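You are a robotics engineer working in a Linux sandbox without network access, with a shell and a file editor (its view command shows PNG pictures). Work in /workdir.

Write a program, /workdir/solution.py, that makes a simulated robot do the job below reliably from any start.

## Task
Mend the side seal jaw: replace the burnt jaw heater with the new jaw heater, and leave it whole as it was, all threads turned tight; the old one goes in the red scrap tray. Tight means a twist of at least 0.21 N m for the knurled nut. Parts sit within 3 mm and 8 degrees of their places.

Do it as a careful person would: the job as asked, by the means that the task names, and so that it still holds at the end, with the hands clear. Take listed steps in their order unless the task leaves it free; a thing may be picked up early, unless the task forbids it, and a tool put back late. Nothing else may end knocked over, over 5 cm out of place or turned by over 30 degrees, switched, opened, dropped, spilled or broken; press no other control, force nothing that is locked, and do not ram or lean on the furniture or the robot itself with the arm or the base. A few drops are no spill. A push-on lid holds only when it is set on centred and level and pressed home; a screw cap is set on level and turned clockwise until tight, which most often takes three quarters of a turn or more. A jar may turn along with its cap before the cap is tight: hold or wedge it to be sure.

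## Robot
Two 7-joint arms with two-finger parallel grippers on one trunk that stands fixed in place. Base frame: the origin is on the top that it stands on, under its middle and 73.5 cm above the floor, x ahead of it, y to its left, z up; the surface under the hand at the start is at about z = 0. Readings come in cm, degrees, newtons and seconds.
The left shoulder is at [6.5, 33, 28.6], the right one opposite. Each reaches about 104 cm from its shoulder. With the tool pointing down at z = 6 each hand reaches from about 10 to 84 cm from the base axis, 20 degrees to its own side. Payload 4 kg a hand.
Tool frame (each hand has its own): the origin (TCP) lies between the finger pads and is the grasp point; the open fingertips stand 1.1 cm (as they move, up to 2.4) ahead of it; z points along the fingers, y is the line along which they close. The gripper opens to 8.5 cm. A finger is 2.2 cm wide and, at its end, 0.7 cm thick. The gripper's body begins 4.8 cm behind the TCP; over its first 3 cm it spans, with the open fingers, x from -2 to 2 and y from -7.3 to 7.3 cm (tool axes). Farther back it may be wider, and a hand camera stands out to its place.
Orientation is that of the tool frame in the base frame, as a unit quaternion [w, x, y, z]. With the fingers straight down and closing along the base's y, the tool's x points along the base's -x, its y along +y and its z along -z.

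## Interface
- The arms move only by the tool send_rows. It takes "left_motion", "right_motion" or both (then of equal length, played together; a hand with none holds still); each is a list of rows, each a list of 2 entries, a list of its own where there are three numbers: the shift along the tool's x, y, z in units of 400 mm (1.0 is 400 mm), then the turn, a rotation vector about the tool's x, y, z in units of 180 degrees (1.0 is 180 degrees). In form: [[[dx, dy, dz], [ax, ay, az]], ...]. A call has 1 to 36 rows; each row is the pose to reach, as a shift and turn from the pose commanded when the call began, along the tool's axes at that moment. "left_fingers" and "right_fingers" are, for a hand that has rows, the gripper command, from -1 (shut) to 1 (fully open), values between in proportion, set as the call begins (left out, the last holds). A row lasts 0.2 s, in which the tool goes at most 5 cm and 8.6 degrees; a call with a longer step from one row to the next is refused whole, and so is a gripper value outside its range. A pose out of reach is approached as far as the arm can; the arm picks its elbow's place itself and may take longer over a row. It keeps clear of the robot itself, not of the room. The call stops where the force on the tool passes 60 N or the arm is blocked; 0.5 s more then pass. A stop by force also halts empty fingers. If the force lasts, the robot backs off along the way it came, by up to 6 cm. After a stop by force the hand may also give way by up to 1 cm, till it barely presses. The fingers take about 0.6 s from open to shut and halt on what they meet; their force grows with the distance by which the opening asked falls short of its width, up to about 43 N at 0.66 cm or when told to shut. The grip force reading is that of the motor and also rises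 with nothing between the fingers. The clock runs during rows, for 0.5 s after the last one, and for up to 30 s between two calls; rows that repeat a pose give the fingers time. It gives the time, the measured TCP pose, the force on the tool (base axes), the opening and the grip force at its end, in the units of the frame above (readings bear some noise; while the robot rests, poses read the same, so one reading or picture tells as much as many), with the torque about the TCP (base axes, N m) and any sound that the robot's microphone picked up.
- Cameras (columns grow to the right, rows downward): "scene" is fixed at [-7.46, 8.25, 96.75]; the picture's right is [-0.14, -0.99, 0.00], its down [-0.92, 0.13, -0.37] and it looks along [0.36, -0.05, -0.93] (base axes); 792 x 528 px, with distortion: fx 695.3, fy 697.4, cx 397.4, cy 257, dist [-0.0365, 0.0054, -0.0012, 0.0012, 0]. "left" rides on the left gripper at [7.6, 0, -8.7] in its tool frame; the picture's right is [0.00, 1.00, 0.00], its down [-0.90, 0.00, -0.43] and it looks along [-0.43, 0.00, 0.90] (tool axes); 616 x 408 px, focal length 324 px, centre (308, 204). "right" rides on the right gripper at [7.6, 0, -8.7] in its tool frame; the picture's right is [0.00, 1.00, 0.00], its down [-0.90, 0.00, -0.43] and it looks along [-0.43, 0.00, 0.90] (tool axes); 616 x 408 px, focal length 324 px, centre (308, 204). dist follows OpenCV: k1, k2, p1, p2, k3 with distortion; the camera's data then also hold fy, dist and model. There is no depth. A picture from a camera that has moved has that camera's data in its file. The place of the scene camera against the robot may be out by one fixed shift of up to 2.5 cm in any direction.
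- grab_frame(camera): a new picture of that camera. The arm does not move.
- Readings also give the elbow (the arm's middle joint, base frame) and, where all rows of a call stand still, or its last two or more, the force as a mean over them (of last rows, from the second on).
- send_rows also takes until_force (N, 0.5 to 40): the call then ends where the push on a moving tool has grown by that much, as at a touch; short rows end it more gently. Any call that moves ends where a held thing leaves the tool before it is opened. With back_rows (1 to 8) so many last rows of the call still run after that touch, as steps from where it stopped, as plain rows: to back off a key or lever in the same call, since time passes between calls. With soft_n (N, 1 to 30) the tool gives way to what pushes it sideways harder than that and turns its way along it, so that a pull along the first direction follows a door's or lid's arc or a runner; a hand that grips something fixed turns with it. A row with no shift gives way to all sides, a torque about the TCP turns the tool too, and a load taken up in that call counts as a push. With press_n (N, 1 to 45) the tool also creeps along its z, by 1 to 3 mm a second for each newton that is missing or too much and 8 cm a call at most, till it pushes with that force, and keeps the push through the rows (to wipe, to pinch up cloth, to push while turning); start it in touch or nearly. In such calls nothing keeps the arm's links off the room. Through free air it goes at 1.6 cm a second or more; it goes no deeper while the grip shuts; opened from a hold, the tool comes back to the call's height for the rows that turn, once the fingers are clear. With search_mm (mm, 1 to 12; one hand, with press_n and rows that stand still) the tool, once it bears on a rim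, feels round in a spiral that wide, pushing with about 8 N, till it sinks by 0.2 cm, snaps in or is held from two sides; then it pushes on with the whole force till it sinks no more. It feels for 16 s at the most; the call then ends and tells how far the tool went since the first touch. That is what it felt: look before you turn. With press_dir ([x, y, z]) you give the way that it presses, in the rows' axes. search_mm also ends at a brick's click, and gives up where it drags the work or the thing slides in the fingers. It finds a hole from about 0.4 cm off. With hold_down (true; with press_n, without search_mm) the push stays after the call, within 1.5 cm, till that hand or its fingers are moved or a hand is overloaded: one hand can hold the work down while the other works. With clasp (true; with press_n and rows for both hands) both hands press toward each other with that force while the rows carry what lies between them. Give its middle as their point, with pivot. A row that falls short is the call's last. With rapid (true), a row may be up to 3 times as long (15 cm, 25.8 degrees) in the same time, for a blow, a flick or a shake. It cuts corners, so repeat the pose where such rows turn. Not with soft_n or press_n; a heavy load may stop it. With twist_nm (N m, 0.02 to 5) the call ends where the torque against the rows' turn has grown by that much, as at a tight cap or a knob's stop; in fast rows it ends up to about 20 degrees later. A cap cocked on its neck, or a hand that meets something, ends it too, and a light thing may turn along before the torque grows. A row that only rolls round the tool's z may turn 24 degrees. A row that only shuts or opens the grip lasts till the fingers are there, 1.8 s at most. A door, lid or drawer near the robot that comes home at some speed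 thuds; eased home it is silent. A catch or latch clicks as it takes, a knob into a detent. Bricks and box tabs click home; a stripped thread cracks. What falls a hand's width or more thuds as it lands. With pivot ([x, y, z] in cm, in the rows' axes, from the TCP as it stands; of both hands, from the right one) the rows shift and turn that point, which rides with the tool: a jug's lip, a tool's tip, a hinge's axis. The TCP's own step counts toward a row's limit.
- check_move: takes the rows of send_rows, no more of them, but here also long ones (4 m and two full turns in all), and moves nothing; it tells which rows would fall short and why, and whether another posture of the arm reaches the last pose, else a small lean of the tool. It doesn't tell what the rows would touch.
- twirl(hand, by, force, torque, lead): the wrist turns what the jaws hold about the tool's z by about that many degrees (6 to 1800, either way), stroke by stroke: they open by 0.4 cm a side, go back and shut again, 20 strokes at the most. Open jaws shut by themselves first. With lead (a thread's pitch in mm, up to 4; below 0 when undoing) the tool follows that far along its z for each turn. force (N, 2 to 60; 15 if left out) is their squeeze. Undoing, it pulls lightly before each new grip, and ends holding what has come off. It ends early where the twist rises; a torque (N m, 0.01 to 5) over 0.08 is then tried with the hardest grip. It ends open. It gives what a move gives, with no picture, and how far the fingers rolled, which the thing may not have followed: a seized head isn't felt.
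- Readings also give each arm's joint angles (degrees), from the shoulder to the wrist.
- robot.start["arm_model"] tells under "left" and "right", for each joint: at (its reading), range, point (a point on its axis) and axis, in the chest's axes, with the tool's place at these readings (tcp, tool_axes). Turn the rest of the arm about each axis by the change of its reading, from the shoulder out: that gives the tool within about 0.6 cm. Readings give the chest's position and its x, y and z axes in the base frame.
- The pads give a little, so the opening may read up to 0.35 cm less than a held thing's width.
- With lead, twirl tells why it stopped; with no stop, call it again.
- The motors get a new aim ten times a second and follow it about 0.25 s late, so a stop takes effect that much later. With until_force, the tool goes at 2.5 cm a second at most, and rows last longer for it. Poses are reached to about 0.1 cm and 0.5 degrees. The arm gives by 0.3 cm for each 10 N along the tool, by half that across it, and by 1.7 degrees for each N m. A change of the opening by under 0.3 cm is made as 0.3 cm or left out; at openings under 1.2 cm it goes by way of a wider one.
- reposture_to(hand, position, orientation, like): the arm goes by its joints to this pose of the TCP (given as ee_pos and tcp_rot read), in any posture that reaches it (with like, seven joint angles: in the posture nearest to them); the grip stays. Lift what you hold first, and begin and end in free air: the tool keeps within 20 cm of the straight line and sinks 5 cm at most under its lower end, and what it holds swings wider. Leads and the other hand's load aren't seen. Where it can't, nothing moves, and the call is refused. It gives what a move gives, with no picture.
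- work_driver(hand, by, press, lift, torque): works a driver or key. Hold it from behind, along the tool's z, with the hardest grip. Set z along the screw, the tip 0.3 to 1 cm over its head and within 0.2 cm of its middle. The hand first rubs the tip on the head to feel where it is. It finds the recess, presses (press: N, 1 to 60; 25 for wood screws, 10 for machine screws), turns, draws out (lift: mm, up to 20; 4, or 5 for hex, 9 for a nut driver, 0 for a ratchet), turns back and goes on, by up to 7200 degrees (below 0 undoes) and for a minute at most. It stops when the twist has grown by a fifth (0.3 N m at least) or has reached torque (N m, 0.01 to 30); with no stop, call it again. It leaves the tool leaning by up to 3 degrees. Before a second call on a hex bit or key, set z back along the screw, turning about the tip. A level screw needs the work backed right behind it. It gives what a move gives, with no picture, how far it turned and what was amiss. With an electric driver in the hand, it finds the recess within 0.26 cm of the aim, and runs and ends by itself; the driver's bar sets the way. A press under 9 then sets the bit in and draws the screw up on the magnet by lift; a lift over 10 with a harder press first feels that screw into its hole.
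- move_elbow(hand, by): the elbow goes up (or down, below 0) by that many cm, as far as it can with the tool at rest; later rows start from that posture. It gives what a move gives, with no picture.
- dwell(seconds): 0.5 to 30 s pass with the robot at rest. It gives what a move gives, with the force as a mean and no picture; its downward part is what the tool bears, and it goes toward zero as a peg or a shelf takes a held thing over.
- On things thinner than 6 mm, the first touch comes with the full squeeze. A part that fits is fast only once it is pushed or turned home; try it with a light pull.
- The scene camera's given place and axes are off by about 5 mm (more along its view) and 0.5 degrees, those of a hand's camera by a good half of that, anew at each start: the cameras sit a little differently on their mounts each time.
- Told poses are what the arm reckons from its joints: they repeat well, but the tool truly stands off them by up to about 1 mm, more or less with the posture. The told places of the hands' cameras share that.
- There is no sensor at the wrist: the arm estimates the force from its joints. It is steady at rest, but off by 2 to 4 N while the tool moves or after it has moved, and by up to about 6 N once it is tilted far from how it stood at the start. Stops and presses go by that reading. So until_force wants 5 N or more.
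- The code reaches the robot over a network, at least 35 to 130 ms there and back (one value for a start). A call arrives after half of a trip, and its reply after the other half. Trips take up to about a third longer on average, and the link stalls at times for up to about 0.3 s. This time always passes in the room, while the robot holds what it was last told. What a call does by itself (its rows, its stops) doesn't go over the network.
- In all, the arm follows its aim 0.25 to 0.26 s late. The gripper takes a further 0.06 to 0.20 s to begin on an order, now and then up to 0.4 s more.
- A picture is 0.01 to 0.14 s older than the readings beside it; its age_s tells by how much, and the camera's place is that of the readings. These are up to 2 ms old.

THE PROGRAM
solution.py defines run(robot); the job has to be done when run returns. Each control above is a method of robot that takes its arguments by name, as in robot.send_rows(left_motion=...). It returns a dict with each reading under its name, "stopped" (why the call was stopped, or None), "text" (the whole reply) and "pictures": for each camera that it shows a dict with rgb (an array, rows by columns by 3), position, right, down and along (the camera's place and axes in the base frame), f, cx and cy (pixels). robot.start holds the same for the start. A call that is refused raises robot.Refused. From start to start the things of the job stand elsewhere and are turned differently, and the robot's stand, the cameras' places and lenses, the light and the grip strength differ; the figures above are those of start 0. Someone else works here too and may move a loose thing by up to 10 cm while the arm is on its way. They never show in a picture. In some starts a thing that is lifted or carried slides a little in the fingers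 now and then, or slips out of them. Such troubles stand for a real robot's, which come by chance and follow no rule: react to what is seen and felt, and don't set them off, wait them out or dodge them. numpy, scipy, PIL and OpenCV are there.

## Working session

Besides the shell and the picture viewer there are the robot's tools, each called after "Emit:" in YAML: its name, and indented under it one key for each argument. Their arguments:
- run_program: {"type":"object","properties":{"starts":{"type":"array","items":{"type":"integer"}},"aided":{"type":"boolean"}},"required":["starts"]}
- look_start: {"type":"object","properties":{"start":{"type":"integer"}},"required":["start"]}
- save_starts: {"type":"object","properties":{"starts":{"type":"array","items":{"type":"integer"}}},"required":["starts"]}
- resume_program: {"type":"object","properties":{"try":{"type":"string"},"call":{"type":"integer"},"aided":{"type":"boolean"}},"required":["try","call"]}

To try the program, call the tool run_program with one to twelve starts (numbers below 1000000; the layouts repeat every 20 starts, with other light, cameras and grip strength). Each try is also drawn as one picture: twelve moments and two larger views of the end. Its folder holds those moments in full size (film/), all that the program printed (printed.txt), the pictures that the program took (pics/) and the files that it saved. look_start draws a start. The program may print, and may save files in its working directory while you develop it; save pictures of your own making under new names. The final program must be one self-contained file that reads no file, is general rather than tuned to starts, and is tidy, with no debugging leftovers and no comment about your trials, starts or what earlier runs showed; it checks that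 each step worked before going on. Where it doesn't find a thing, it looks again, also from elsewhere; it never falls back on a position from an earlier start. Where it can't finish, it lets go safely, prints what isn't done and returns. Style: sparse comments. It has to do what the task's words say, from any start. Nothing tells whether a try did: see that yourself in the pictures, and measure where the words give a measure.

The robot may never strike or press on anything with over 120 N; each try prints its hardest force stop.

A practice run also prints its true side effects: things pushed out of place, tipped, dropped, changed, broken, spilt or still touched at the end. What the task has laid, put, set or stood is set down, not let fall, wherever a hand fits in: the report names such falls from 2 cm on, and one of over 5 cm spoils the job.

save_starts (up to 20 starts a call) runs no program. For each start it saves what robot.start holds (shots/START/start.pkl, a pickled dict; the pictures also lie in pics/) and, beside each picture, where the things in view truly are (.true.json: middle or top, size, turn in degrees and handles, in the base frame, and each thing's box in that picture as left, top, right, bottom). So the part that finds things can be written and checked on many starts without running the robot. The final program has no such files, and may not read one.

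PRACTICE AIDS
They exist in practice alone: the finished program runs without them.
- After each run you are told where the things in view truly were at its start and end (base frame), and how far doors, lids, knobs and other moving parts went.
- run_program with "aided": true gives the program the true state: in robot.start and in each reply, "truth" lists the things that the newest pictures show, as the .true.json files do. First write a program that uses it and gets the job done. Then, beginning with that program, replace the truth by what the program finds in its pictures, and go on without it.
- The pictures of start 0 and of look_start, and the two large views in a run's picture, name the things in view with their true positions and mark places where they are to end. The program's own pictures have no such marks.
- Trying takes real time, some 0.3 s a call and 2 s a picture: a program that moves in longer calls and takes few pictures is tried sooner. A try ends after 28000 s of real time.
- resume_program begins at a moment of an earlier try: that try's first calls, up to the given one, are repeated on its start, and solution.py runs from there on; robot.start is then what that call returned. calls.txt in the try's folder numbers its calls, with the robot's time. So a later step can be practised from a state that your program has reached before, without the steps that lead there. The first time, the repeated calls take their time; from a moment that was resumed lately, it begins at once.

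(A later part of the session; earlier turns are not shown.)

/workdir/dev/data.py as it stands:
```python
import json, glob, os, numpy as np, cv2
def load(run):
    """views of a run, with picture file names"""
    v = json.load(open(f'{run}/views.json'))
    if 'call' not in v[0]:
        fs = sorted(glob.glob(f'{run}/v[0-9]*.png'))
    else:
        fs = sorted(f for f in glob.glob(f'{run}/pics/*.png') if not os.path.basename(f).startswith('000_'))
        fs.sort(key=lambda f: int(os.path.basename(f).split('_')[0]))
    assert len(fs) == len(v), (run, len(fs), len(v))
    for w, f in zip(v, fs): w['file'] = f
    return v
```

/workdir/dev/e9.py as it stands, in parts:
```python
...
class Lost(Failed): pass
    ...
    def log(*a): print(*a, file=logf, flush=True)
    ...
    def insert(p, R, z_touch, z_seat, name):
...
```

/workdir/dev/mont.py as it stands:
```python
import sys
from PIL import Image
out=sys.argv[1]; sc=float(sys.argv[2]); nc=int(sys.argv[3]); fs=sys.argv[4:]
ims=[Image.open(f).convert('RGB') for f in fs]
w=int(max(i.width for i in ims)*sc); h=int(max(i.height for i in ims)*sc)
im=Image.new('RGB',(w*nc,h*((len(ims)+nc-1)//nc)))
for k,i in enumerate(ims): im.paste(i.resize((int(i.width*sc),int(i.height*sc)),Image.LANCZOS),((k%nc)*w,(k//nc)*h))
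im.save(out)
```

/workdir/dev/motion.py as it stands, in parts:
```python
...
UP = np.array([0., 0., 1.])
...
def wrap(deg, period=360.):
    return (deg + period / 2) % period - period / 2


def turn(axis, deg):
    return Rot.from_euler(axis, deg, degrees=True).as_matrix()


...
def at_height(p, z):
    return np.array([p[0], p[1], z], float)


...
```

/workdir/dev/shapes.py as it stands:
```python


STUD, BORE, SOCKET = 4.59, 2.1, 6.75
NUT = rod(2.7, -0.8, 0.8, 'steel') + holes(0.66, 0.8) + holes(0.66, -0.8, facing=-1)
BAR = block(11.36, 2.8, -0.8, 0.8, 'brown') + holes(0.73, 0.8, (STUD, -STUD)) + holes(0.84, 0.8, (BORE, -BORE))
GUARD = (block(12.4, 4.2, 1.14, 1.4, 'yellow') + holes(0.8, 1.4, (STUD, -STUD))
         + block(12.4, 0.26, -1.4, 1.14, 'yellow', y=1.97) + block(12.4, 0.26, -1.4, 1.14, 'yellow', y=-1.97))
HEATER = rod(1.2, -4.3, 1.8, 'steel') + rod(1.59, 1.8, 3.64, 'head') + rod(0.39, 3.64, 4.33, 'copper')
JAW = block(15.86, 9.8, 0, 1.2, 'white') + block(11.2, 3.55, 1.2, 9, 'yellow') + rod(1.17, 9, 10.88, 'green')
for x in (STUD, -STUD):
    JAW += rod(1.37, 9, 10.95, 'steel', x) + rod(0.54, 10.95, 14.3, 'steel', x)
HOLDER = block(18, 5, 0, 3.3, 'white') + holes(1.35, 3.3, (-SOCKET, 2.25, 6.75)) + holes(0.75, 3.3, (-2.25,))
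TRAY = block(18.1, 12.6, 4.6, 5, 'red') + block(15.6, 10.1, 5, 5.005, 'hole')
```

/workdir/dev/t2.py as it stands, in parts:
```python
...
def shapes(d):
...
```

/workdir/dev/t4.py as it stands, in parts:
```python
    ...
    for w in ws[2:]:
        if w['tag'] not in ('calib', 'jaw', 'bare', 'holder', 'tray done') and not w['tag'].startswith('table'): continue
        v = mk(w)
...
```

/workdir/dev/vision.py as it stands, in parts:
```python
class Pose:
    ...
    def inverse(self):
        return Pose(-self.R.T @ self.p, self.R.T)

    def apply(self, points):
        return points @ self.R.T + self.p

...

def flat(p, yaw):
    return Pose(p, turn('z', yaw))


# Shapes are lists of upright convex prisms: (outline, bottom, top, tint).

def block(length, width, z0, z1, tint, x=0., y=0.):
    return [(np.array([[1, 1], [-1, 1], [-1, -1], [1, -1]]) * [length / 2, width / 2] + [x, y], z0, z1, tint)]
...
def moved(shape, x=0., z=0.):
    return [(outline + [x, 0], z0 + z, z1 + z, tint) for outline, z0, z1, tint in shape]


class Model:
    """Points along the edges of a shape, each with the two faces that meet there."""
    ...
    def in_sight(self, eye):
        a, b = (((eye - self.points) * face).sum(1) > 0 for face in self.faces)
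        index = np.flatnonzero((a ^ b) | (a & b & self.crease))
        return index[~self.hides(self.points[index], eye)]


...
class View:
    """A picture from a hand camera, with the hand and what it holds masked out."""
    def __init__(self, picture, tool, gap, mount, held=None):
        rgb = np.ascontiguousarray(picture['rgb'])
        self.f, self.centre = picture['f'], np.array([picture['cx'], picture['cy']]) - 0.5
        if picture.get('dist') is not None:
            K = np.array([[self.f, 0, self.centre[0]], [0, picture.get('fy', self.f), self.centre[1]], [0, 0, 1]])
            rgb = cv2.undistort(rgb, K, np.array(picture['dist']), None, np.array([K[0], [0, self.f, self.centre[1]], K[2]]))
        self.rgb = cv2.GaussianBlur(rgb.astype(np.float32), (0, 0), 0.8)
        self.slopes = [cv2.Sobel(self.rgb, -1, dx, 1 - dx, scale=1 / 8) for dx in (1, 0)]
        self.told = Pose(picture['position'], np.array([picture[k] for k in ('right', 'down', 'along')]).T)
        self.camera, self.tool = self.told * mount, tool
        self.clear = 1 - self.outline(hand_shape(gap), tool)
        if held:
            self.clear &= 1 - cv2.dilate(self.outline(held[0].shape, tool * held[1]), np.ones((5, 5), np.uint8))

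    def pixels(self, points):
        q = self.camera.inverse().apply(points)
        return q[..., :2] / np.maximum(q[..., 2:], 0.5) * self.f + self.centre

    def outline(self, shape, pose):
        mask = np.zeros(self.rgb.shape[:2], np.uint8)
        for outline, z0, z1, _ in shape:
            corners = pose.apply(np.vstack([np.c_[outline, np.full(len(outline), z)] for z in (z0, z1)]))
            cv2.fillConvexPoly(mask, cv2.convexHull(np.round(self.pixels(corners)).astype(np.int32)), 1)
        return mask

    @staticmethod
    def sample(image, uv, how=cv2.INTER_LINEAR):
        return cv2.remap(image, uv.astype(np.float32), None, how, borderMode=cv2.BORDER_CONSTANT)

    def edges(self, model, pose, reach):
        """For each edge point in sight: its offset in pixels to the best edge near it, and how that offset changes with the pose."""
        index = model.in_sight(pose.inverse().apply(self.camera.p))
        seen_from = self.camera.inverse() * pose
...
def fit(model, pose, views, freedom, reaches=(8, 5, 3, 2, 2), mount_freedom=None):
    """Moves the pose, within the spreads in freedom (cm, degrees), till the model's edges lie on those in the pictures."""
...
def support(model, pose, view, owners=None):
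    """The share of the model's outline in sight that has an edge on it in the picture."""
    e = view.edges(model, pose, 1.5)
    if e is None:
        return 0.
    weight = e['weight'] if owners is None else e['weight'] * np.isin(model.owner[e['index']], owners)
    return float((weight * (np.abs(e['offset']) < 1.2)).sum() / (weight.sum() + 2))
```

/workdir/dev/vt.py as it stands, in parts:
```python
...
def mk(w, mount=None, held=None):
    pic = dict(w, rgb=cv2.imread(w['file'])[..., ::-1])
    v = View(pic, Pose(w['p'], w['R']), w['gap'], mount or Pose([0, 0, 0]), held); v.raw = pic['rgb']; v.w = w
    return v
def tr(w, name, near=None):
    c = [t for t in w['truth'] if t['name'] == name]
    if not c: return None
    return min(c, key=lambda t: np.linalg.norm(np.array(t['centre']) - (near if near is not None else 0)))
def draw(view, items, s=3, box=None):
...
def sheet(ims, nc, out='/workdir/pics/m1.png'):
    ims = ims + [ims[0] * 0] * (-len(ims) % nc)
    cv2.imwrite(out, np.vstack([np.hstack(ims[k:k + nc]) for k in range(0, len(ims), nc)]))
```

View /workdir/pics/m1.png

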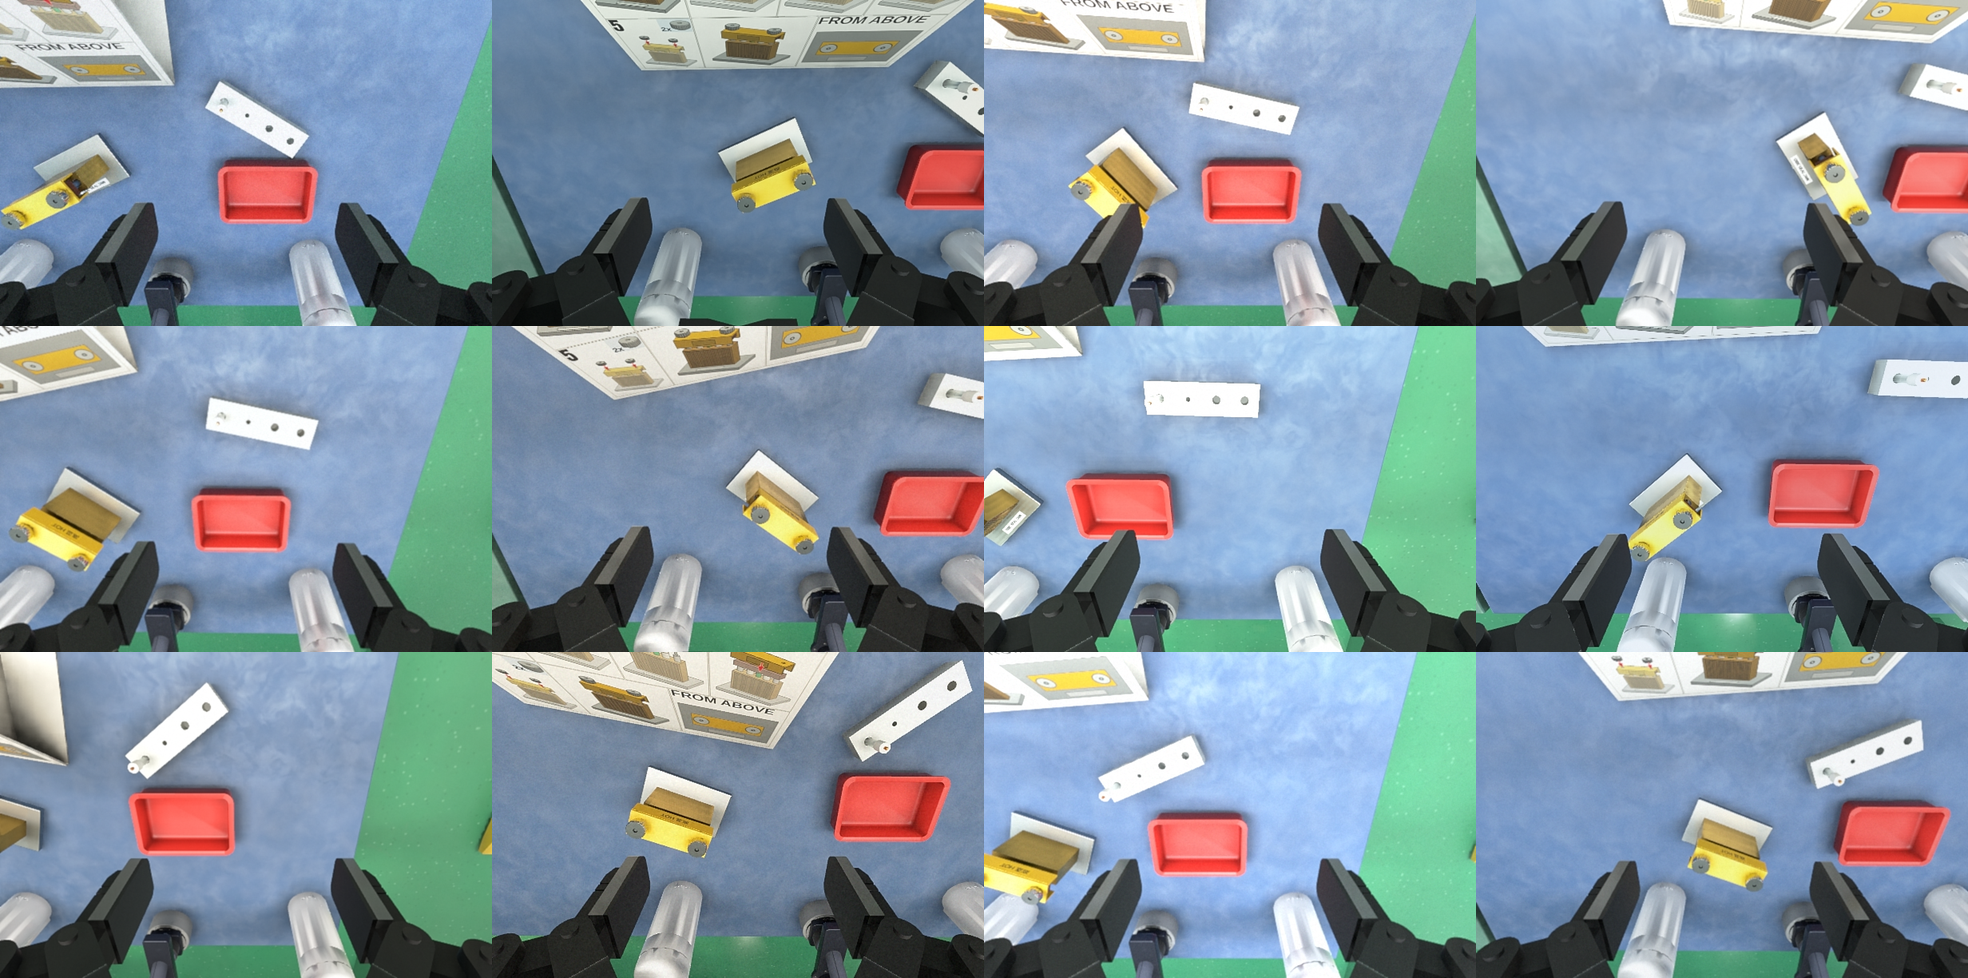

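```bash
cd /workdir; python3 -c "
import sys; sys.path.insert(0,'dev')
import data,glob
fs=[]
for r in sorted(glob.glob('runs/011_*')):
    v=data.load(r); fs+= [w['file'] for w in v if w['tag'].startswith(('lost','find'))]
for r in sorted(glob.glob('runs/011_*'))[:7]:
    v=data.load(r); fs+= [w['file'] for w in v if w['tag'].startswith(('table:knurled'))][:1]
print(' '.join(fs[:12]))
" > /tmp/fs; python3 dev/mont.py pics/m1.png 0.8 4 $(cat /tmp/fs); cat /tmp/fs | tr ' ' '\n'; for s in 0 7 8; do grep -B4 -A3 "^LOST" runs/011_start$s/log.txt | cut -c1-260; echo; done; grep -h -B3 -A2 MOVED runs/011_*/log.txt | cut -c1-250
```

```text
runs/011_start0/pics/252_left.png
runs/011_start13/pics/308_right.png
runs/011_start7/pics/157_right.png
runs/011_start8/pics/089_left.png
runs/011_start0/pics/096_left.png
runs/011_start10/pics/096_left.png
runs/011_start11/pics/097_left.png
runs/011_start13/pics/093_right.png
runs/011_start14/pics/098_left.png
runs/011_start16/pics/093_right.png
runs/011_start17/pics/096_left.png
released c 193 t 353.6 [25.51, -21.51, 8.1] F [0.0, 0.0, 0.3] g 3.64 J [69, 39, 7, 108, -72, 18, 92]  
{'name': 'burnt jaw heater', 'centre': [25.5, -23.7, 1.1], 'size': [1.6, 1.6, 8.6], 'yaw': -133.0, 'tilt': 88, 'foot_top_z': [0.2, 2.1]}
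new c 207 t 367.3 [43.12, -14.39, 9.38] F [0.4, -0.4, 1.0] g 1.6 J [72, 56, 44, 69, -38, 69, 24]  
  in hand held:heater jaw heater ([-0.03, -0.04, 4.42], 0, -69.0)
LOST c 211 t 373.5 [25.16, 12.72, 24.41] F [-0.2, -0.8, 0.3] g 0.0 J [102, -1, 55, 120, 1, 61, 17] stopped in row 11 (left hand): the held thing left the tool; the commanded pose is now the measured one thud
LOST jaw heater at [25.16 12.72 24.41] t 375.9 -> ([23.6, 14.7, 2.1], -143.0, 88) stopped in row 11 (left hand): the held 
picked c 222 t 385.3 [31.89, -4.02, 2.67] F [0.0, 0.4, 0.2] g 2.8 J [81, 47, 40, 106, -44, 43, 39]  
  in hand held:terminal bar terminal bar ([-0.02, -0.01, 1.82], 0, 0.1)
touch c 232 t 396.8 [28.67, 14.53, 16.33] F [0.1, 0.4, 1.8] g 2.8 J [88, 15, 60, 127, -18, 46, 47]  

strokes done c 115 t 280.2 [18.23, 22.01, 16.1] F [1.3, 0.5, -2.1] g 3.84 J [104, 49, 54, 75, -40, 75, -47]  
pull c 118 t 285.6 [18.18, 22.03, 17.04] F [1.1, 1.6, -1.4] g 2.76 J [75, 41, -4, 73, 3, 66, -2]  
spot (np.float64(-16.972919607421698), array([38. , 26. ,  2.6]), 241.52579638992563, np.float64(0.31601490384975683))
  in hand held:knurled nut knurled nut ([-0.1, 0.03, 1.67], 1, 46.7)
LOST c 122 t 290.8 [38.02, 25.98, 19.32] F [0.5, 1.5, -0.9] g 0.0 J [61, 58, 0, 32, 0, 89, 0] stopped in row 1 (right hand): the held thing left the tool; the commanded pose is now the measured one thud
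LOST knurled nut at [38.02 25.98 19.32] t 295.9 -> ([53.2, 39.8, 1.4], 62.0, 90) stopped in row 1 (right hand): the held 
gripped c 134 t 306.6 [22.21, 19.72, 13.73] F [1.2, 2.0, -1.4] g 4.21 J [42, 62, -73, 77, 59, 82, 39]  
spot (np.float64(-17.031735084835017), array([25. ,  3. ,  2.6]), 242.17590361574673, np.float64(0.1644445835070636))
  in hand held:heat guard heat guard ([-0.01, -0.01, 2.25], 0, -0.0)

strokes done c 59 t 137.5 [35.07, 7.08, 16.12] F [-1.3, -1.6, -0.6] g 3.84 J [17, 25, -33, 109, 17, 51, 58]  
pull c 62 t 142.2 [34.99, 7.06, 17.15] F [-0.3, -0.1, -1.7] g 2.72 J [60, 21, 25, 110, -12, 51, 12]  
spot (np.float64(-14.23938200906205), array([21. ,  9. ,  2.6]), 122.0053832080835, np.float64(0.0))
  in hand held:knurled nut knurled nut ([0.04, -0.01, 1.8], 1, -75.3)
LOST c 65 t 146.4 [21.16, 8.99, 19.48] F [0.5, -1.8, -0.1] g 0.0 J [73, 5, 17, 125, -2, 50, 2] stopped in row 5 (left hand): the held thing left the tool; the commanded pose is now the measured one thud
LOST knurled nut at [21.16  8.99 19.48] t 149.1 -> ([35.0, 16.2, 13.7], -90.0, 0) stopped in row 5 (left hand): the held t
stroke c 76 t 159.9 [34.92, 16.13, 15.57] F [-3.1, 2.0, -0.4] g 2.72 J [87, 46, 94, 122, -50, 71, -16]  
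stroke c 104 t 242.8 [34.96, 16.17, 16.08] F [-1.3, -0.6, -1.1] g 2.76 J [86, 36, 84, 121, -42, 62, -26]  
strokes done c 105 t 245.8 [35.05, 16.19, 16.08] F [0.7, -0.4, 1.3] g 3.76 J [3, 19, -34, 118, 15, 47, 59]  

slide c 251 t 456.8 [26.17, 29.32, 14.06] F [0.7, -0.5, 1.0] g 2.79 J [60, 61, -38, 46, 33, 81, 44]  
seat c 252 t 459.1 [26.17, 29.42, 13.58] F [-0.5, -1.1, 5.8] g 2.79 J [60, 61, -38, 46, 33, 80, 44]  
insert terminal bar [-0.02 -0.  ] straight left -0.01 shift [-0.01  0.1 ]
MOVED heat guard 8.254089895318563 {'name': 'heat guard', 'centre': [45.7, 4.2, 1.4], 'size': [12.4, 4.2, 2.8], 'yaw': -128.0, 'tilt': 0, 'foot_top_z': [0.0, 2.8]}
picked c 272 t 480.8 [45.74, 4.18, 3.58] F [1.1, -1.2, 0.9] g 4.2 J [31, 51, -21, 84, 22, 49, -8]  
  in hand held:heat guard heat guard ([-0.03, -0.05, 2.12], 0, 0.0)
```

View /workdir/pics/m1.png

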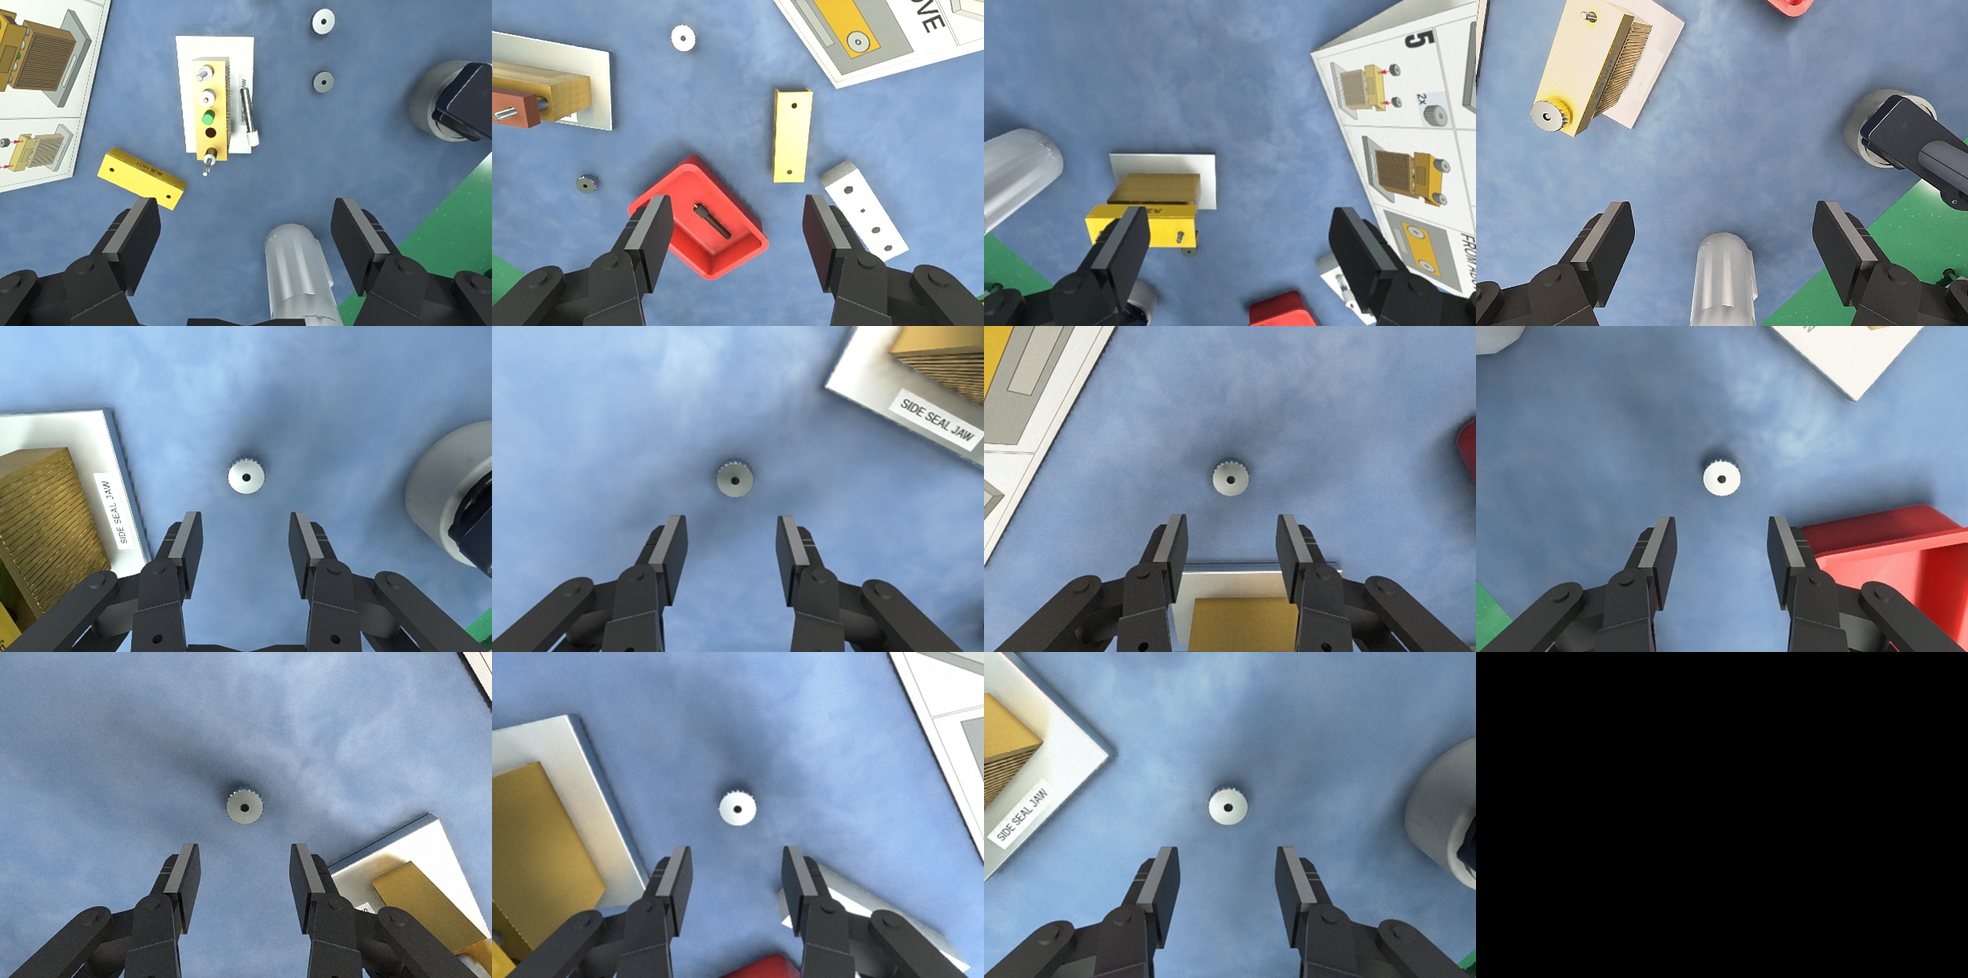

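```bash
cd /workdir; cat > dev/t5.py <<'EOF'
exec(open('/workdir/dev/vt.py').read())
def ramp(x, a, b): return np.clip((x - a) / (b - a), 0, 1)
def tints(view):
    r, g, b = np.moveaxis(view.rgb, 2, 0); s = r + g + b + 20
    br, bg = (b - r) / s, (b - g) / s
    ok = (br > 0.04) & (bg > 0.015) & (view.clear > 0)
    tbr, tbg = np.median(br[ok]), np.median(bg[ok])
    table = ramp(np.minimum(br / tbr, bg / tbg), 0.3, 0.6)
    near = cv2.blur(view.rgb * table[..., None], (41, 41)) / (cv2.blur(table, (41, 41))[..., None] + 1e-3)
    odd = ramp(np.abs(np.log((s + 30) / (near.sum(2) + 50))), 0.2, 0.4)
    return table, odd, (tbr, tbg)
ims = []
rng = np.random.default_rng(int(sys.argv[1]))
for r in sorted(glob.glob('/workdir/runs/011_*')):
    V = data.load(r); c = [w for w in V if w['tag'].startswith(tuple(sys.argv[2:]))]; w = c[rng.integers(len(c))]
    v = mk(w); t, o, q = tints(v); print(r[-8:], w['tag'], np.array(q) * 100)
    m = np.stack([t * (1 - o), o * t, 1 - t], 2) * 255 * v.clear[..., None]
    ims.append(cv2.resize(np.hstack([v.raw[..., ::-1], m.astype(np.uint8)]), None, fx=0.55, fy=0.55, interpolation=cv2.INTER_AREA))
sheet(ims, 3)
EOF
python3 dev/t5.py 0 survey table lost holder jaw
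```

```text
1_start0 jaw [13.98  7.33]
_start10 jaw [11.83  6.83]
_start11 jaw+heater [10.68  6.12]
_start13 table:heat guard [11.82  6.32]
_start14 table:heat guard [10.15  5.7 ]
_start16 survey [14.02  8.27]
_start17 survey [12.83  6.76]
_start18 survey [10.36  5.26]
_start19 jaw [7.38 4.41]
_start26 jaw+knurled nut [12.53  7.08]
1_start7 jaw+terminal bar [13.07  7.38]
1_start8 jaw+heat guard [9.77 5.76]
```

View /workdir/pics/m1.png

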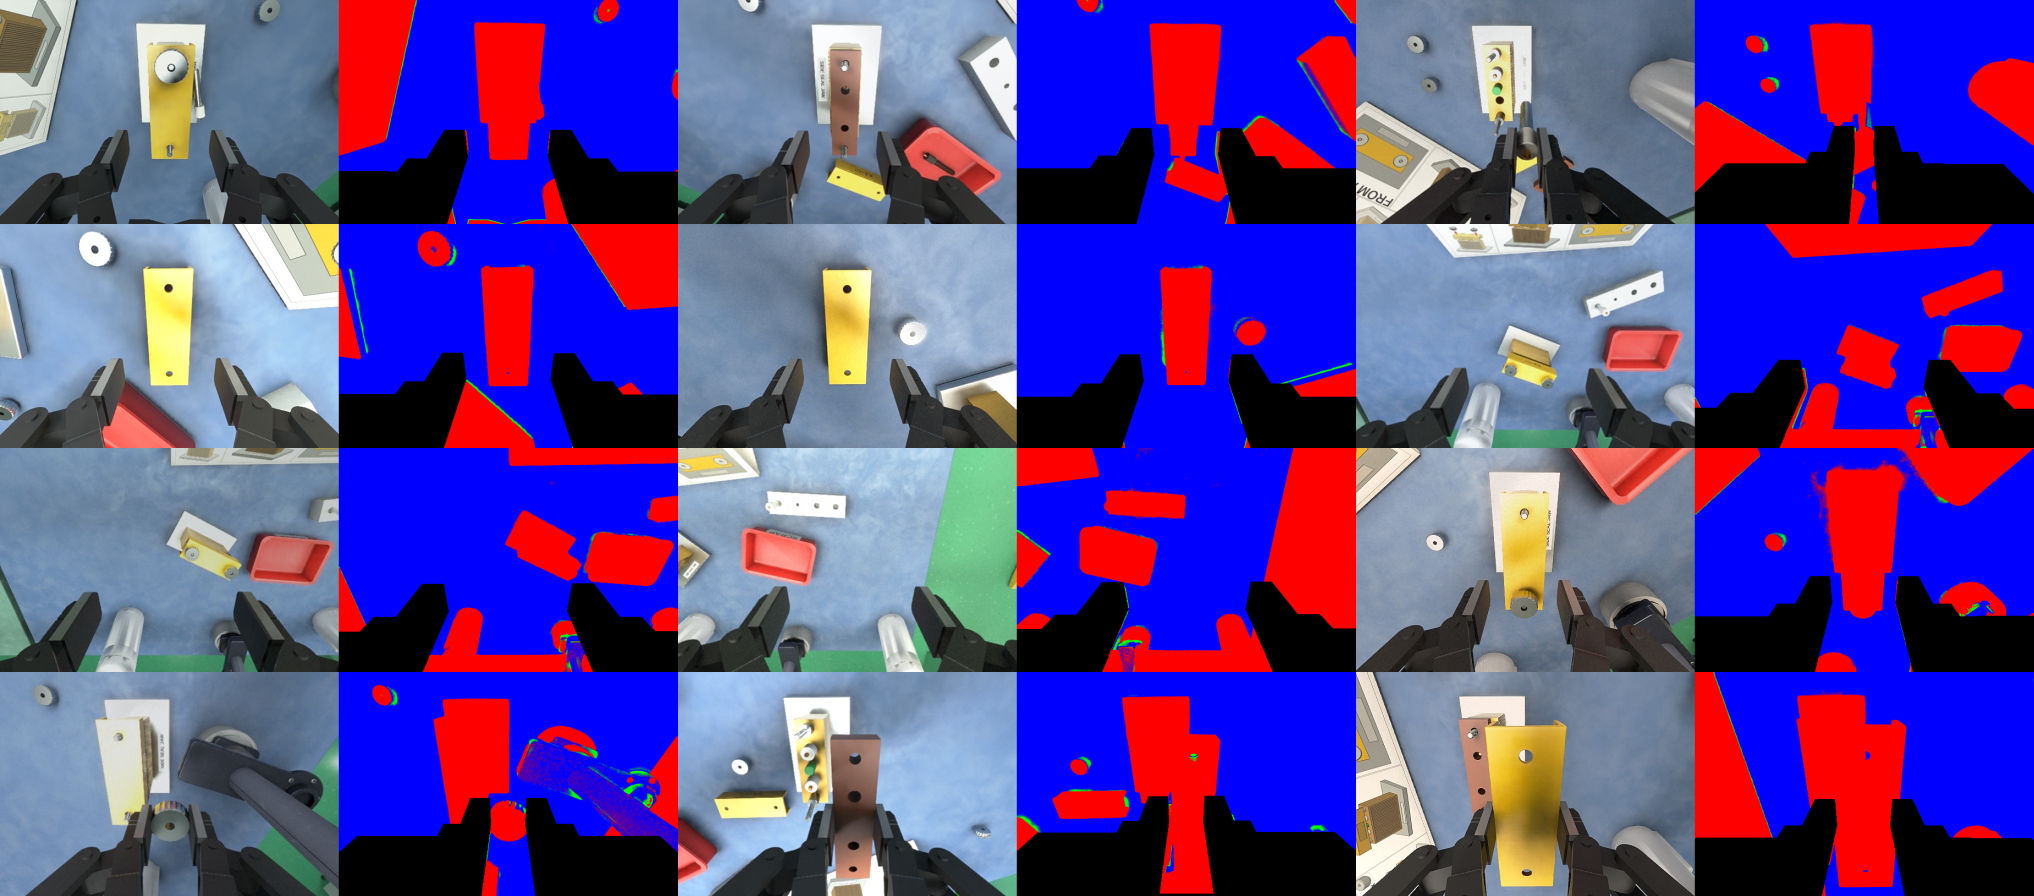

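```bash
cd /workdir; python3 - <<'EOF'
s = open('dev/vision.py').read()
s = s.replace("""def flat(p, yaw):
    return Pose(p, turn('z', yaw))
""", """def flat(p, yaw):
    return Pose(p, turn('z', yaw))


def ramp(x, a, b):
    return np.clip((x - a) / (b - a), 0, 1)
""")
s = s.replace("""            self.clear &= 1 - cv2.dilate(self.outline(held[0].shape, tool * held[1]), np.ones((5, 5), np.uint8))

""", """            self.clear &= 1 - cv2.dilate(self.outline(held[0].shape, tool * held[1]), np.ones((5, 5), np.uint8))
        self.sort_colours()

    def sort_colours(self):
        r, g, b = np.moveaxis(self.rgb, 2, 0)
        light = r + g + b + 20
        red, blue = (r - g) / light, (b - g) / light
        bluish = (blue - red > 0.04) & (blue > 0.015) & (self.clear > 0)
        usual = [np.median(c[bluish]) if bluish.any() else c.mean() for c in (blue - red, blue, light)]
        table = ramp(np.minimum((blue - red) / usual[0], blue / usual[1]), 0.3, 0.6)
        around = cv2.blur(light * table, (41, 41)) / (cv2.blur(table, (41, 41)) + 1e-3)
        thing = 1 - table * ramp(np.abs(np.log((light + 30) / (around + 30))), 0.4, 0.2)
        tints = dict(yellow=ramp(-blue - 0.5 * red, 0, 0.05) * ramp(red, -0.08, -0.03), red=ramp(red, 0.12, 0.22),
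                     brown=ramp(red + 0.6 * blue, 0.02, 0.05) * ramp(red, 0.3, 0.2), green=ramp(-red, 0.08, 0.15) * thing)
        tints['steel'] = thing * (1 - np.max(list(tints.values()), 0))
        tints['white'] = tints['steel'] * ramp(light / usual[2], 0.8, 1.2)
        tints['dark'] = thing * ramp(light / usual[2], 0.8, 0.5)
        self.thing, self.tints = thing, {name: ((tint + thing) / 2).astype(np.float32) for name, tint in tints.items()}

""")
s += '''

def probes(model, pose, eye, depth, most):
    """Pairs of points just inside and outside the edges that may form the outline."""
    index = np.union1d(model.in_sight(pose.inverse().apply(eye)), np.flatnonzero(model.crease))
    index = index[model.tints[index] != 'hole']
    length = np.cumsum(model.length[index])
    index = index[np.searchsorted(length, (np.arange(most) + 0.5) / most * length[-1])]
    out = model.faces[0][index] + model.faces[1][index]
    out *= depth / np.linalg.norm(out, axis=1)[:, None]
    return model.points[index] - out, model.points[index] + out, model.tints[index]


def sweep(model, rest, view, places, yaws, step, count=4):
    """The poses, among rest at all places and yaws, whose outline best fits the colours in the picture."""
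    places = places[view.sample(view.thing, view.pixels(places + rest.p)[None])[0] > 0.4] if len(places) else places
    if len(places) == 0:
        return []
    inner, outer, tints = probes(model, rest, 100 * UP, 0.9 * step + 0.1, 120)
    scores = np.zeros((len(yaws), len(places)))
    for row, yaw in zip(scores, yaws):
        pose = flat([0, 0, 0], yaw) * rest
        for tint in set(tints):
            image = np.where(view.clear, view.tints[tint], np.nan).astype(np.float32)
            a, b = (view.sample(image, view.pixels(places[:, None] + pose.apply(p[tints == tint])), border=np.nan) for p in (inner, outer))
            row += np.nansum(a - b, axis=1)
    found = []
    for _ in range(count):
        j, k = np.unravel_index(scores.argmax(), scores.shape)
        if scores[j, k] > 3:
            found.append(flat(places[k], yaws[j]) * rest)
        scores[np.ix_(np.abs(wrap(yaws - yaws[j])) < 25, np.linalg.norm(places - places[k], axis=1) < 3 * step)] = 0
    return found


def contrast(model, pose, view):
    """How well the colours inside and around the model's silhouette agree with it, from 0 to 1."""
    whole = view.outline(model.shape, pose)
    ring = (cv2.dilate(whole, np.ones((9, 9), np.uint8)) > cv2.dilate(whole, np.ones((3, 3), np.uint8))) & (view.clear > 0)
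    inside, around = np.zeros(whole.shape), np.zeros(whole.shape)
    for tint in {prism[3] for prism in model.shape} - {'hole'}:
        part = view.outline([prism for prism in model.shape if prism[3] == tint], pose)
        inside = np.maximum(inside, part * view.tints[tint])
        around = np.maximum(around, cv2.dilate(part, np.ones((9, 9), np.uint8)) * view.tints[tint])
    seen = (whole > 0) & (view.clear > 0)
    return float(inside[seen].sum() / (seen.sum() + 10)), float(around[ring].sum() / (ring.sum() + 10))


def disc(centre, radius, step):
    k = np.arange(-radius, radius + step / 2, step)
    grid = np.stack(np.meshgrid(k, k, [0.]), -1).reshape(-1, 3)
    return at_height(centre, 0) + grid[np.linalg.norm(grid, axis=1) <= radius]
'''
s = s.replace("""    def sample(image, uv, how=cv2.INTER_LINEAR):
        return cv2.remap(image, uv.astype(np.float32), None, how, borderMode=cv2.BORDER_CONSTANT)""", """    def sample(image, uv, border=0.):
        if uv.shape[1] > 30000:
            return np.hstack([View.sample(image, part, border) for part in np.array_split(uv, 2, axis=1)])
        return cv2.remap(image, uv.astype(np.float32), None, cv2.INTER_LINEAR, borderMode=cv2.BORDER_CONSTANT, borderValue=border)""")
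open('dev/vision.py', 'w').write(s)
s = open('dev/shapes.py').read().replace("'head'", "'white'").replace("'copper'", "'steel'"); open('dev/shapes.py', 'w').write(s)
EOF
cat > dev/t6.py <<'EOF'
exec(open('/workdir/dev/vt.py').read())
FULL = Model(JAW + moved(BAR, z=11.8) + moved(GUARD, z=11.5) + moved(NUT, STUD, 13.7) + moved(NUT, -STUD, 13.7))
HOL = Model(HOLDER + moved(HEATER, -SOCKET, 5)); TR = Model(TRAY)
runs = sorted(glob.glob('/workdir/runs/011_*')) + sorted(glob.glob('/workdir/runs/009_*'))
for r in runs:
    V = [w for w in data.load(r)][:2]
    for name, m, per in (('side seal jaw', FULL, 180), ('heater holder', HOL, 360), ('scrap tray', TR, 180)):
        t = [tr(w, name) for w in V if tr(w, name)][0]; out = []; t0 = time.time()
        for w in V:
            v = mk(w)
            for p in sweep(m, Pose([0, 0, 0]), v, disc([35, 0], 45, 0.8), np.arange(0, per, 10.), 0.8, 3):
                p = fit(m, p, [v], [1, 1, .01, .01, .01, 5])
                out.append((support(m, p, v), *contrast(m, p, v), np.linalg.norm((p.p - t['centre'])[:2]), wrap(p.yaw - t['yaw'], per)))
        out = np.array(sorted(out, key=lambda o: -(o[0] + o[1] - o[2])))
        bad = out[(out[:, 3] > 2)]
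        print(r[-11:], name[-6:], out[0], bad[:1], round(time.time() - t0, 1))
EOF
python3 dev/t6.py
```

```text
/011_start0 al jaw [ 0.78  0.89  0.    0.45 -0.29] [[  0.25   0.52   0.03  37.19 -56.96]] 1.5
/011_start0 holder [ 0.79  0.94  0.02  0.08 -0.08] [[  0.43   0.77   0.1    2.91 179.91]] 2.2
/011_start0 p tray [ 0.54  0.96  0.25  0.09 -0.09] [[ 0.51  0.93  0.22  3.28 -0.04]] 1.2
011_start10 al jaw [0.87 0.88 0.   0.06 0.55] [[ 0.27  0.5   0.14 25.43 43.62]] 1.3
011_start10 holder [0.81 0.93 0.   0.08 0.54] [[  0.5    0.74   0.     2.46 179.69]] 1.9
011_start10 p tray [0.53 0.94 0.28 0.19 0.03] [[ 0.45  0.93  0.34  3.03 -0.09]] 0.9
011_start11 al jaw [ 0.88  0.89  0.    0.48 -0.19] [[ 0.33  0.64  0.19  4.86 -0.38]] 1.3
011_start11 holder [ 0.78  0.94  0.01  0.78 -0.64] [[ 0.4   0.79  0.11  3.46 -0.54]] 1.9
011_start11 p tray [ 0.52  0.96  0.3   0.85 -0.76] [[0.51 0.95 0.46 2.35 0.  ]] 1.1
011_start13 al jaw [ 0.82  0.93  0.01  0.15 -0.29] [[0.33 0.62 0.2  5.43 0.53]] 1.2
011_start13 holder [0.84 0.95 0.01 0.38 0.2 ] [[0.44 0.75 0.02 4.12 0.28]] 1.6
011_start13 p tray [0.5  0.93 0.21 1.23 0.49] [[  0.4    0.87   0.25   3.2  -89.82]] 0.8
011_start14 al jaw [0.87 0.91 0.   0.17 0.38] [[ 0.2   0.76  0.3  24.53 78.61]] 1.3
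011_start14 holder [0.87 0.96 0.03 0.4  0.33] [[0.39 0.8  0.14 2.72 0.29]] 2.0
011_start14 p tray [ 0.61  0.97  0.35  1.15 -0.18] [[ 0.34  0.8   0.4   4.89 89.53]] 1.1
011_start16 al jaw [ 0.86  0.89  0.    0.42 -0.03] [[ 0.2   0.51  0.   29.73 45.04]] 1.3
011_start16 holder [ 0.8   0.87  0.    0.6  -0.19] [[ 0.46  0.79  0.13  2.69 -0.22]] 2.0
011_start16 p tray [0.64 0.98 0.51 1.7  0.28] [[  0.47   0.86   0.35   4.78 -89.24]] 1.0
011_start17 al jaw [ 0.86  0.89  0.    0.32 -0.26] [[0.35 0.75 0.24 3.68 0.35]] 1.2
011_start17 holder [0.86 0.91 0.02 0.44 0.38] [[ 0.7   0.76  0.1  37.21 -5.15]] 1.8
011_start17 p tray [0.44 0.92 0.3  0.62 0.17] [[0.34 0.78 0.41 4.66 0.26]] 1.0
011_start18 al jaw [ 0.76  0.92  0.05  0.41 -0.61] [[ 0.35  0.67  0.21  5.1  -0.54]] 1.2
011_start18 holder [ 0.82  0.95  0.05  0.38 -0.16] [[  0.55   0.9    0.22   3.15 179.6 ]] 1.7
011_start18 p tray [0.61 0.91 0.23 0.38 0.21] [[  0.44   0.76   0.42   4.19 -89.67]] 0.9
011_start19 al jaw [ 0.86  0.88  0.07  0.22 -0.39] [[ 0.21  0.62  0.25  4.72 -7.01]] 1.3
011_start19 holder [0.83 0.9  0.03 0.25 0.94] [[0.49 0.76 0.15 2.89 0.85]] 1.9
011_start19 p tray [0.58 0.94 0.24 0.19 0.53] [[ 0.48  0.94  0.47  2.24 -0.02]] 1.0
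011_start26 al jaw [ 0.88  0.85  0.13  0.36 -0.23] [[ 0.3   0.81  0.27 45.87 58.73]] 1.3
011_start26 holder [ 0.88  0.86  0.    0.27 -0.  ] [[ 0.38  0.67  0.15  4.68 -0.3 ]] 2.0
011_start26 p tray [0.47 0.98 0.43 0.51 0.38] [[ 0.62  0.5   0.14 45.78 -0.08]] 1.1
/011_start7 al jaw [0.85 0.86 0.   0.26 0.63] [[  0.24   0.57   0.13   3.35 -89.11]] 1.2
/011_start7 holder [0.88 0.93 0.   0.58 0.23] [[  0.39   0.68   0.18  16.23 170.21]] 1.9
/011_start7 p tray [ 0.49  0.96  0.29  0.69 -0.47] [[ 0.45  0.94  0.27  3.38 -0.31]] 1.0
/011_start8 al jaw [0.89 0.93 0.01 0.21 0.58] [[ 0.16  0.59  0.14  4.19 80.7 ]] 1.3
/011_start8 holder [ 0.89  0.9   0.    0.3  -0.21] [[ 0.47  0.7   0.1   4.41 -0.28]] 1.9
/011_start8 p tray [0.46 0.93 0.29 1.8  1.23] [[  0.41   0.85   0.32   4.28 -88.68]] 1.0
/009_start1 al jaw [ 0.87  0.97  0.03  0.23 -0.5 ] [[ 0.44  0.79  0.21  3.01 -0.47]] 1.1
/009_start1 holder [0.68 0.95 0.   0.16 0.57] [[   0.36    0.78    0.09    2.86 -179.4 ]] 1.6
/009_start1 p tray [0.56 0.94 0.22 0.23 0.12] [[0.47 0.84 0.39 2.14 0.37]] 0.8
009_start12 al jaw [ 0.79  0.94  0.    0.44 -0.29] [[ 0.22  0.49  0.1  23.91 38.14]] 1.2
009_start12 holder [0.78 0.93 0.01 0.49 0.09] [[  0.59   0.75   0.1   44.68 -21.76]] 1.7
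009_start12 p tray [ 0.52  0.98  0.27  0.4  -0.1 ] [[0.35 0.88 0.22 3.37 0.78]] 0.9
009_start13 al jaw [ 0.82  0.93  0.01  0.13 -0.29] [[0.32 0.62 0.2  5.42 0.23]] 1.0
009_start13 holder [0.83 0.95 0.01 0.39 0.19] [[0.43 0.75 0.02 4.12 0.25]] 1.5
009_start13 p tray [0.53 0.93 0.2  1.2  0.2 ] [[ 0.39  0.87  0.25  3.23 89.93]] 0.9
009_start15 al jaw [0.84 0.9  0.01 0.44 0.3 ] [[  0.24   0.62   0.17   3.05 -89.95]] 1.1
009_start15 holder [0.72 0.96 0.1  0.38 0.15] [[   0.39    0.82    0.18    3.11 -179.79]] 1.6
009_start15 p tray [0.53 0.97 0.32 0.35 0.4 ] [[  0.3    0.85   0.06   3.75 -10.12]] 0.8
009_start18 al jaw [ 0.76  0.92  0.05  0.41 -0.61] [[ 0.35  0.67  0.21  5.1  -0.58]] 1.2
009_start18 holder [ 0.82  0.95  0.05  0.38 -0.16] [[  0.57   0.9    0.22   3.06 179.61]] 1.8
009_start18 p tray [0.61 0.91 0.23 0.38 0.21] [[ 0.26  0.79  0.26  3.63 -0.09]] 0.9
/009_start2 al jaw [ 0.88  0.91  0.    0.28 -0.12] [[ 0.29  0.67  0.27  3.04 -0.1 ]] 1.2
/009_start2 holder [0.86 0.98 0.06 0.3  0.  ] [[   0.44    0.83    0.17    2.88 -179.96]] 1.7
/009_start2 p tray [ 0.54  0.95  0.28  2.53 -0.15] [[ 0.54  0.95  0.28  2.53 -0.15]] 0.9
/009_start3 al jaw [ 0.88  0.95  0.    0.22 -0.11] [[ 0.18  0.76  0.27  2.41 10.45]] 1.1
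/009_start3 holder [ 0.71  0.96  0.    0.09 -0.09] [[ 0.36  0.82  0.1   2.86 -0.07]] 1.6
/009_start3 p tray [ 0.48  0.96  0.27  0.37 -0.19] [[0.35 0.8  0.39 4.49 0.55]] 0.8
/009_start4 al jaw [ 0.87  0.96  0.    0.46 -0.48] [[ 0.21  0.53  0.07 27.56 -7.08]] 1.1
/009_start4 holder [ 0.71  0.93  0.04  0.35 -0.06] [[   0.27    0.69    0.19   28.1  -173.34]] 1.6
/009_start4 p tray [ 0.71  0.96  0.26  0.36 -0.07] [[ 0.4   0.88  0.17  3.69 -0.16]] 0.8
/009_start5 al jaw [ 0.88  0.86  0.    0.36 -0.65] [[ 0.35  0.68  0.2   4.65 -0.47]] 1.2
/009_start5 holder [ 0.79  0.94  0.01  0.37 -0.2 ] [[ 0.43  0.95  0.29  3.03 -0.11]] 1.8
/009_start5 p tray [ 0.63  0.95  0.21  0.27 -0.38] [[ 0.5   0.94  0.26  2.12 -0.44]] 0.9
/009_start6 al jaw [0.86 0.88 0.13 0.35 0.17] [[ 0.33  0.86  0.36 46.06 70.53]] 1.3
/009_start6 holder [ 0.86  0.89  0.01  0.39 -0.05] [[ 0.45  0.75  0.12  2.67 -0.1 ]] 1.9
/009_start6 p tray [0.57 0.97 0.4  0.68 0.27] [[ 0.46  0.91  0.36  3.47 -0.29]] 0.9
/009_start7 al jaw [0.85 0.86 0.   0.25 0.67] [[  0.23   0.57   0.13   3.35 -89.12]] 1.3
/009_start7 holder [0.88 0.93 0.01 0.59 0.25] [[  0.38   0.67   0.18  16.16 170.14]] 1.9
/009_start7 p tray [0.5  0.96 0.29 0.5  0.05] [[0.5  0.92 0.25 3.07 0.15]] 1.0
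/009_start9 al jaw [0.9  0.89 0.06 0.32 0.49] [[  0.25   0.58   0.17   3.4  -89.56]] 1.4
/009_start9 holder [ 0.81  0.96  0.    0.27 -0.64] [[ 0.47  0.86  0.11  2.74 -0.76]] 2.0
/009_start9 p tray [ 0.62  0.94  0.21  0.22 -0.13] [[  0.38   0.73   0.19   3.09 -89.76]] 1.1
```

```bash
cd /workdir; cat > dev/t7.py <<'EOF'
exec(open('/workdir/dev/vt.py').read())
def rounded(length, width, z0, z1, tint, cut):
    a = np.radians([k * 90 + d for k in range(4) for d in (0, 30, 60, 90)])
    signs = np.repeat([[1, 1], [-1, 1], [-1, -1], [1, -1]], 4, 0)
    return [(signs * [length / 2 - cut, width / 2 - cut] + cut * np.stack([np.cos(a), np.sin(a)], 1), z0, z1, tint)]
TRAY = rounded(18.1, 12.6, 4.6, 5, 'red', 1.8) + rounded(16.2, 10.7, 5, 5.005, 'hole', 1) + rounded(15.4, 9.9, 0, 4.6, 'red', 1)
TR = Model(TRAY); ims = []
for r in sorted(glob.glob('/workdir/runs/011_*'))[:6]:
    V = data.load(r)
    for w in [V[0]] + [w for w in V if w['tag'] == 'tray done']:
        t = tr(w, 'scrap tray'); v = mk(w); p = fit(TR, flat(at_height(t['centre'], 0), t['yaw']), [v], [.3, .3, .01, .01, .01, 1], (3, 2, 2))
        im = draw(v, [(TR, p)], s=3 if w['tag'] == 'survey' else 1.5, box=(180, 140) if w['tag'] == 'survey' else (360, 280)); ims.append(im)
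sheet(ims, 4)
EOF
python3 dev/t7.py
```

```text
(no output)
```

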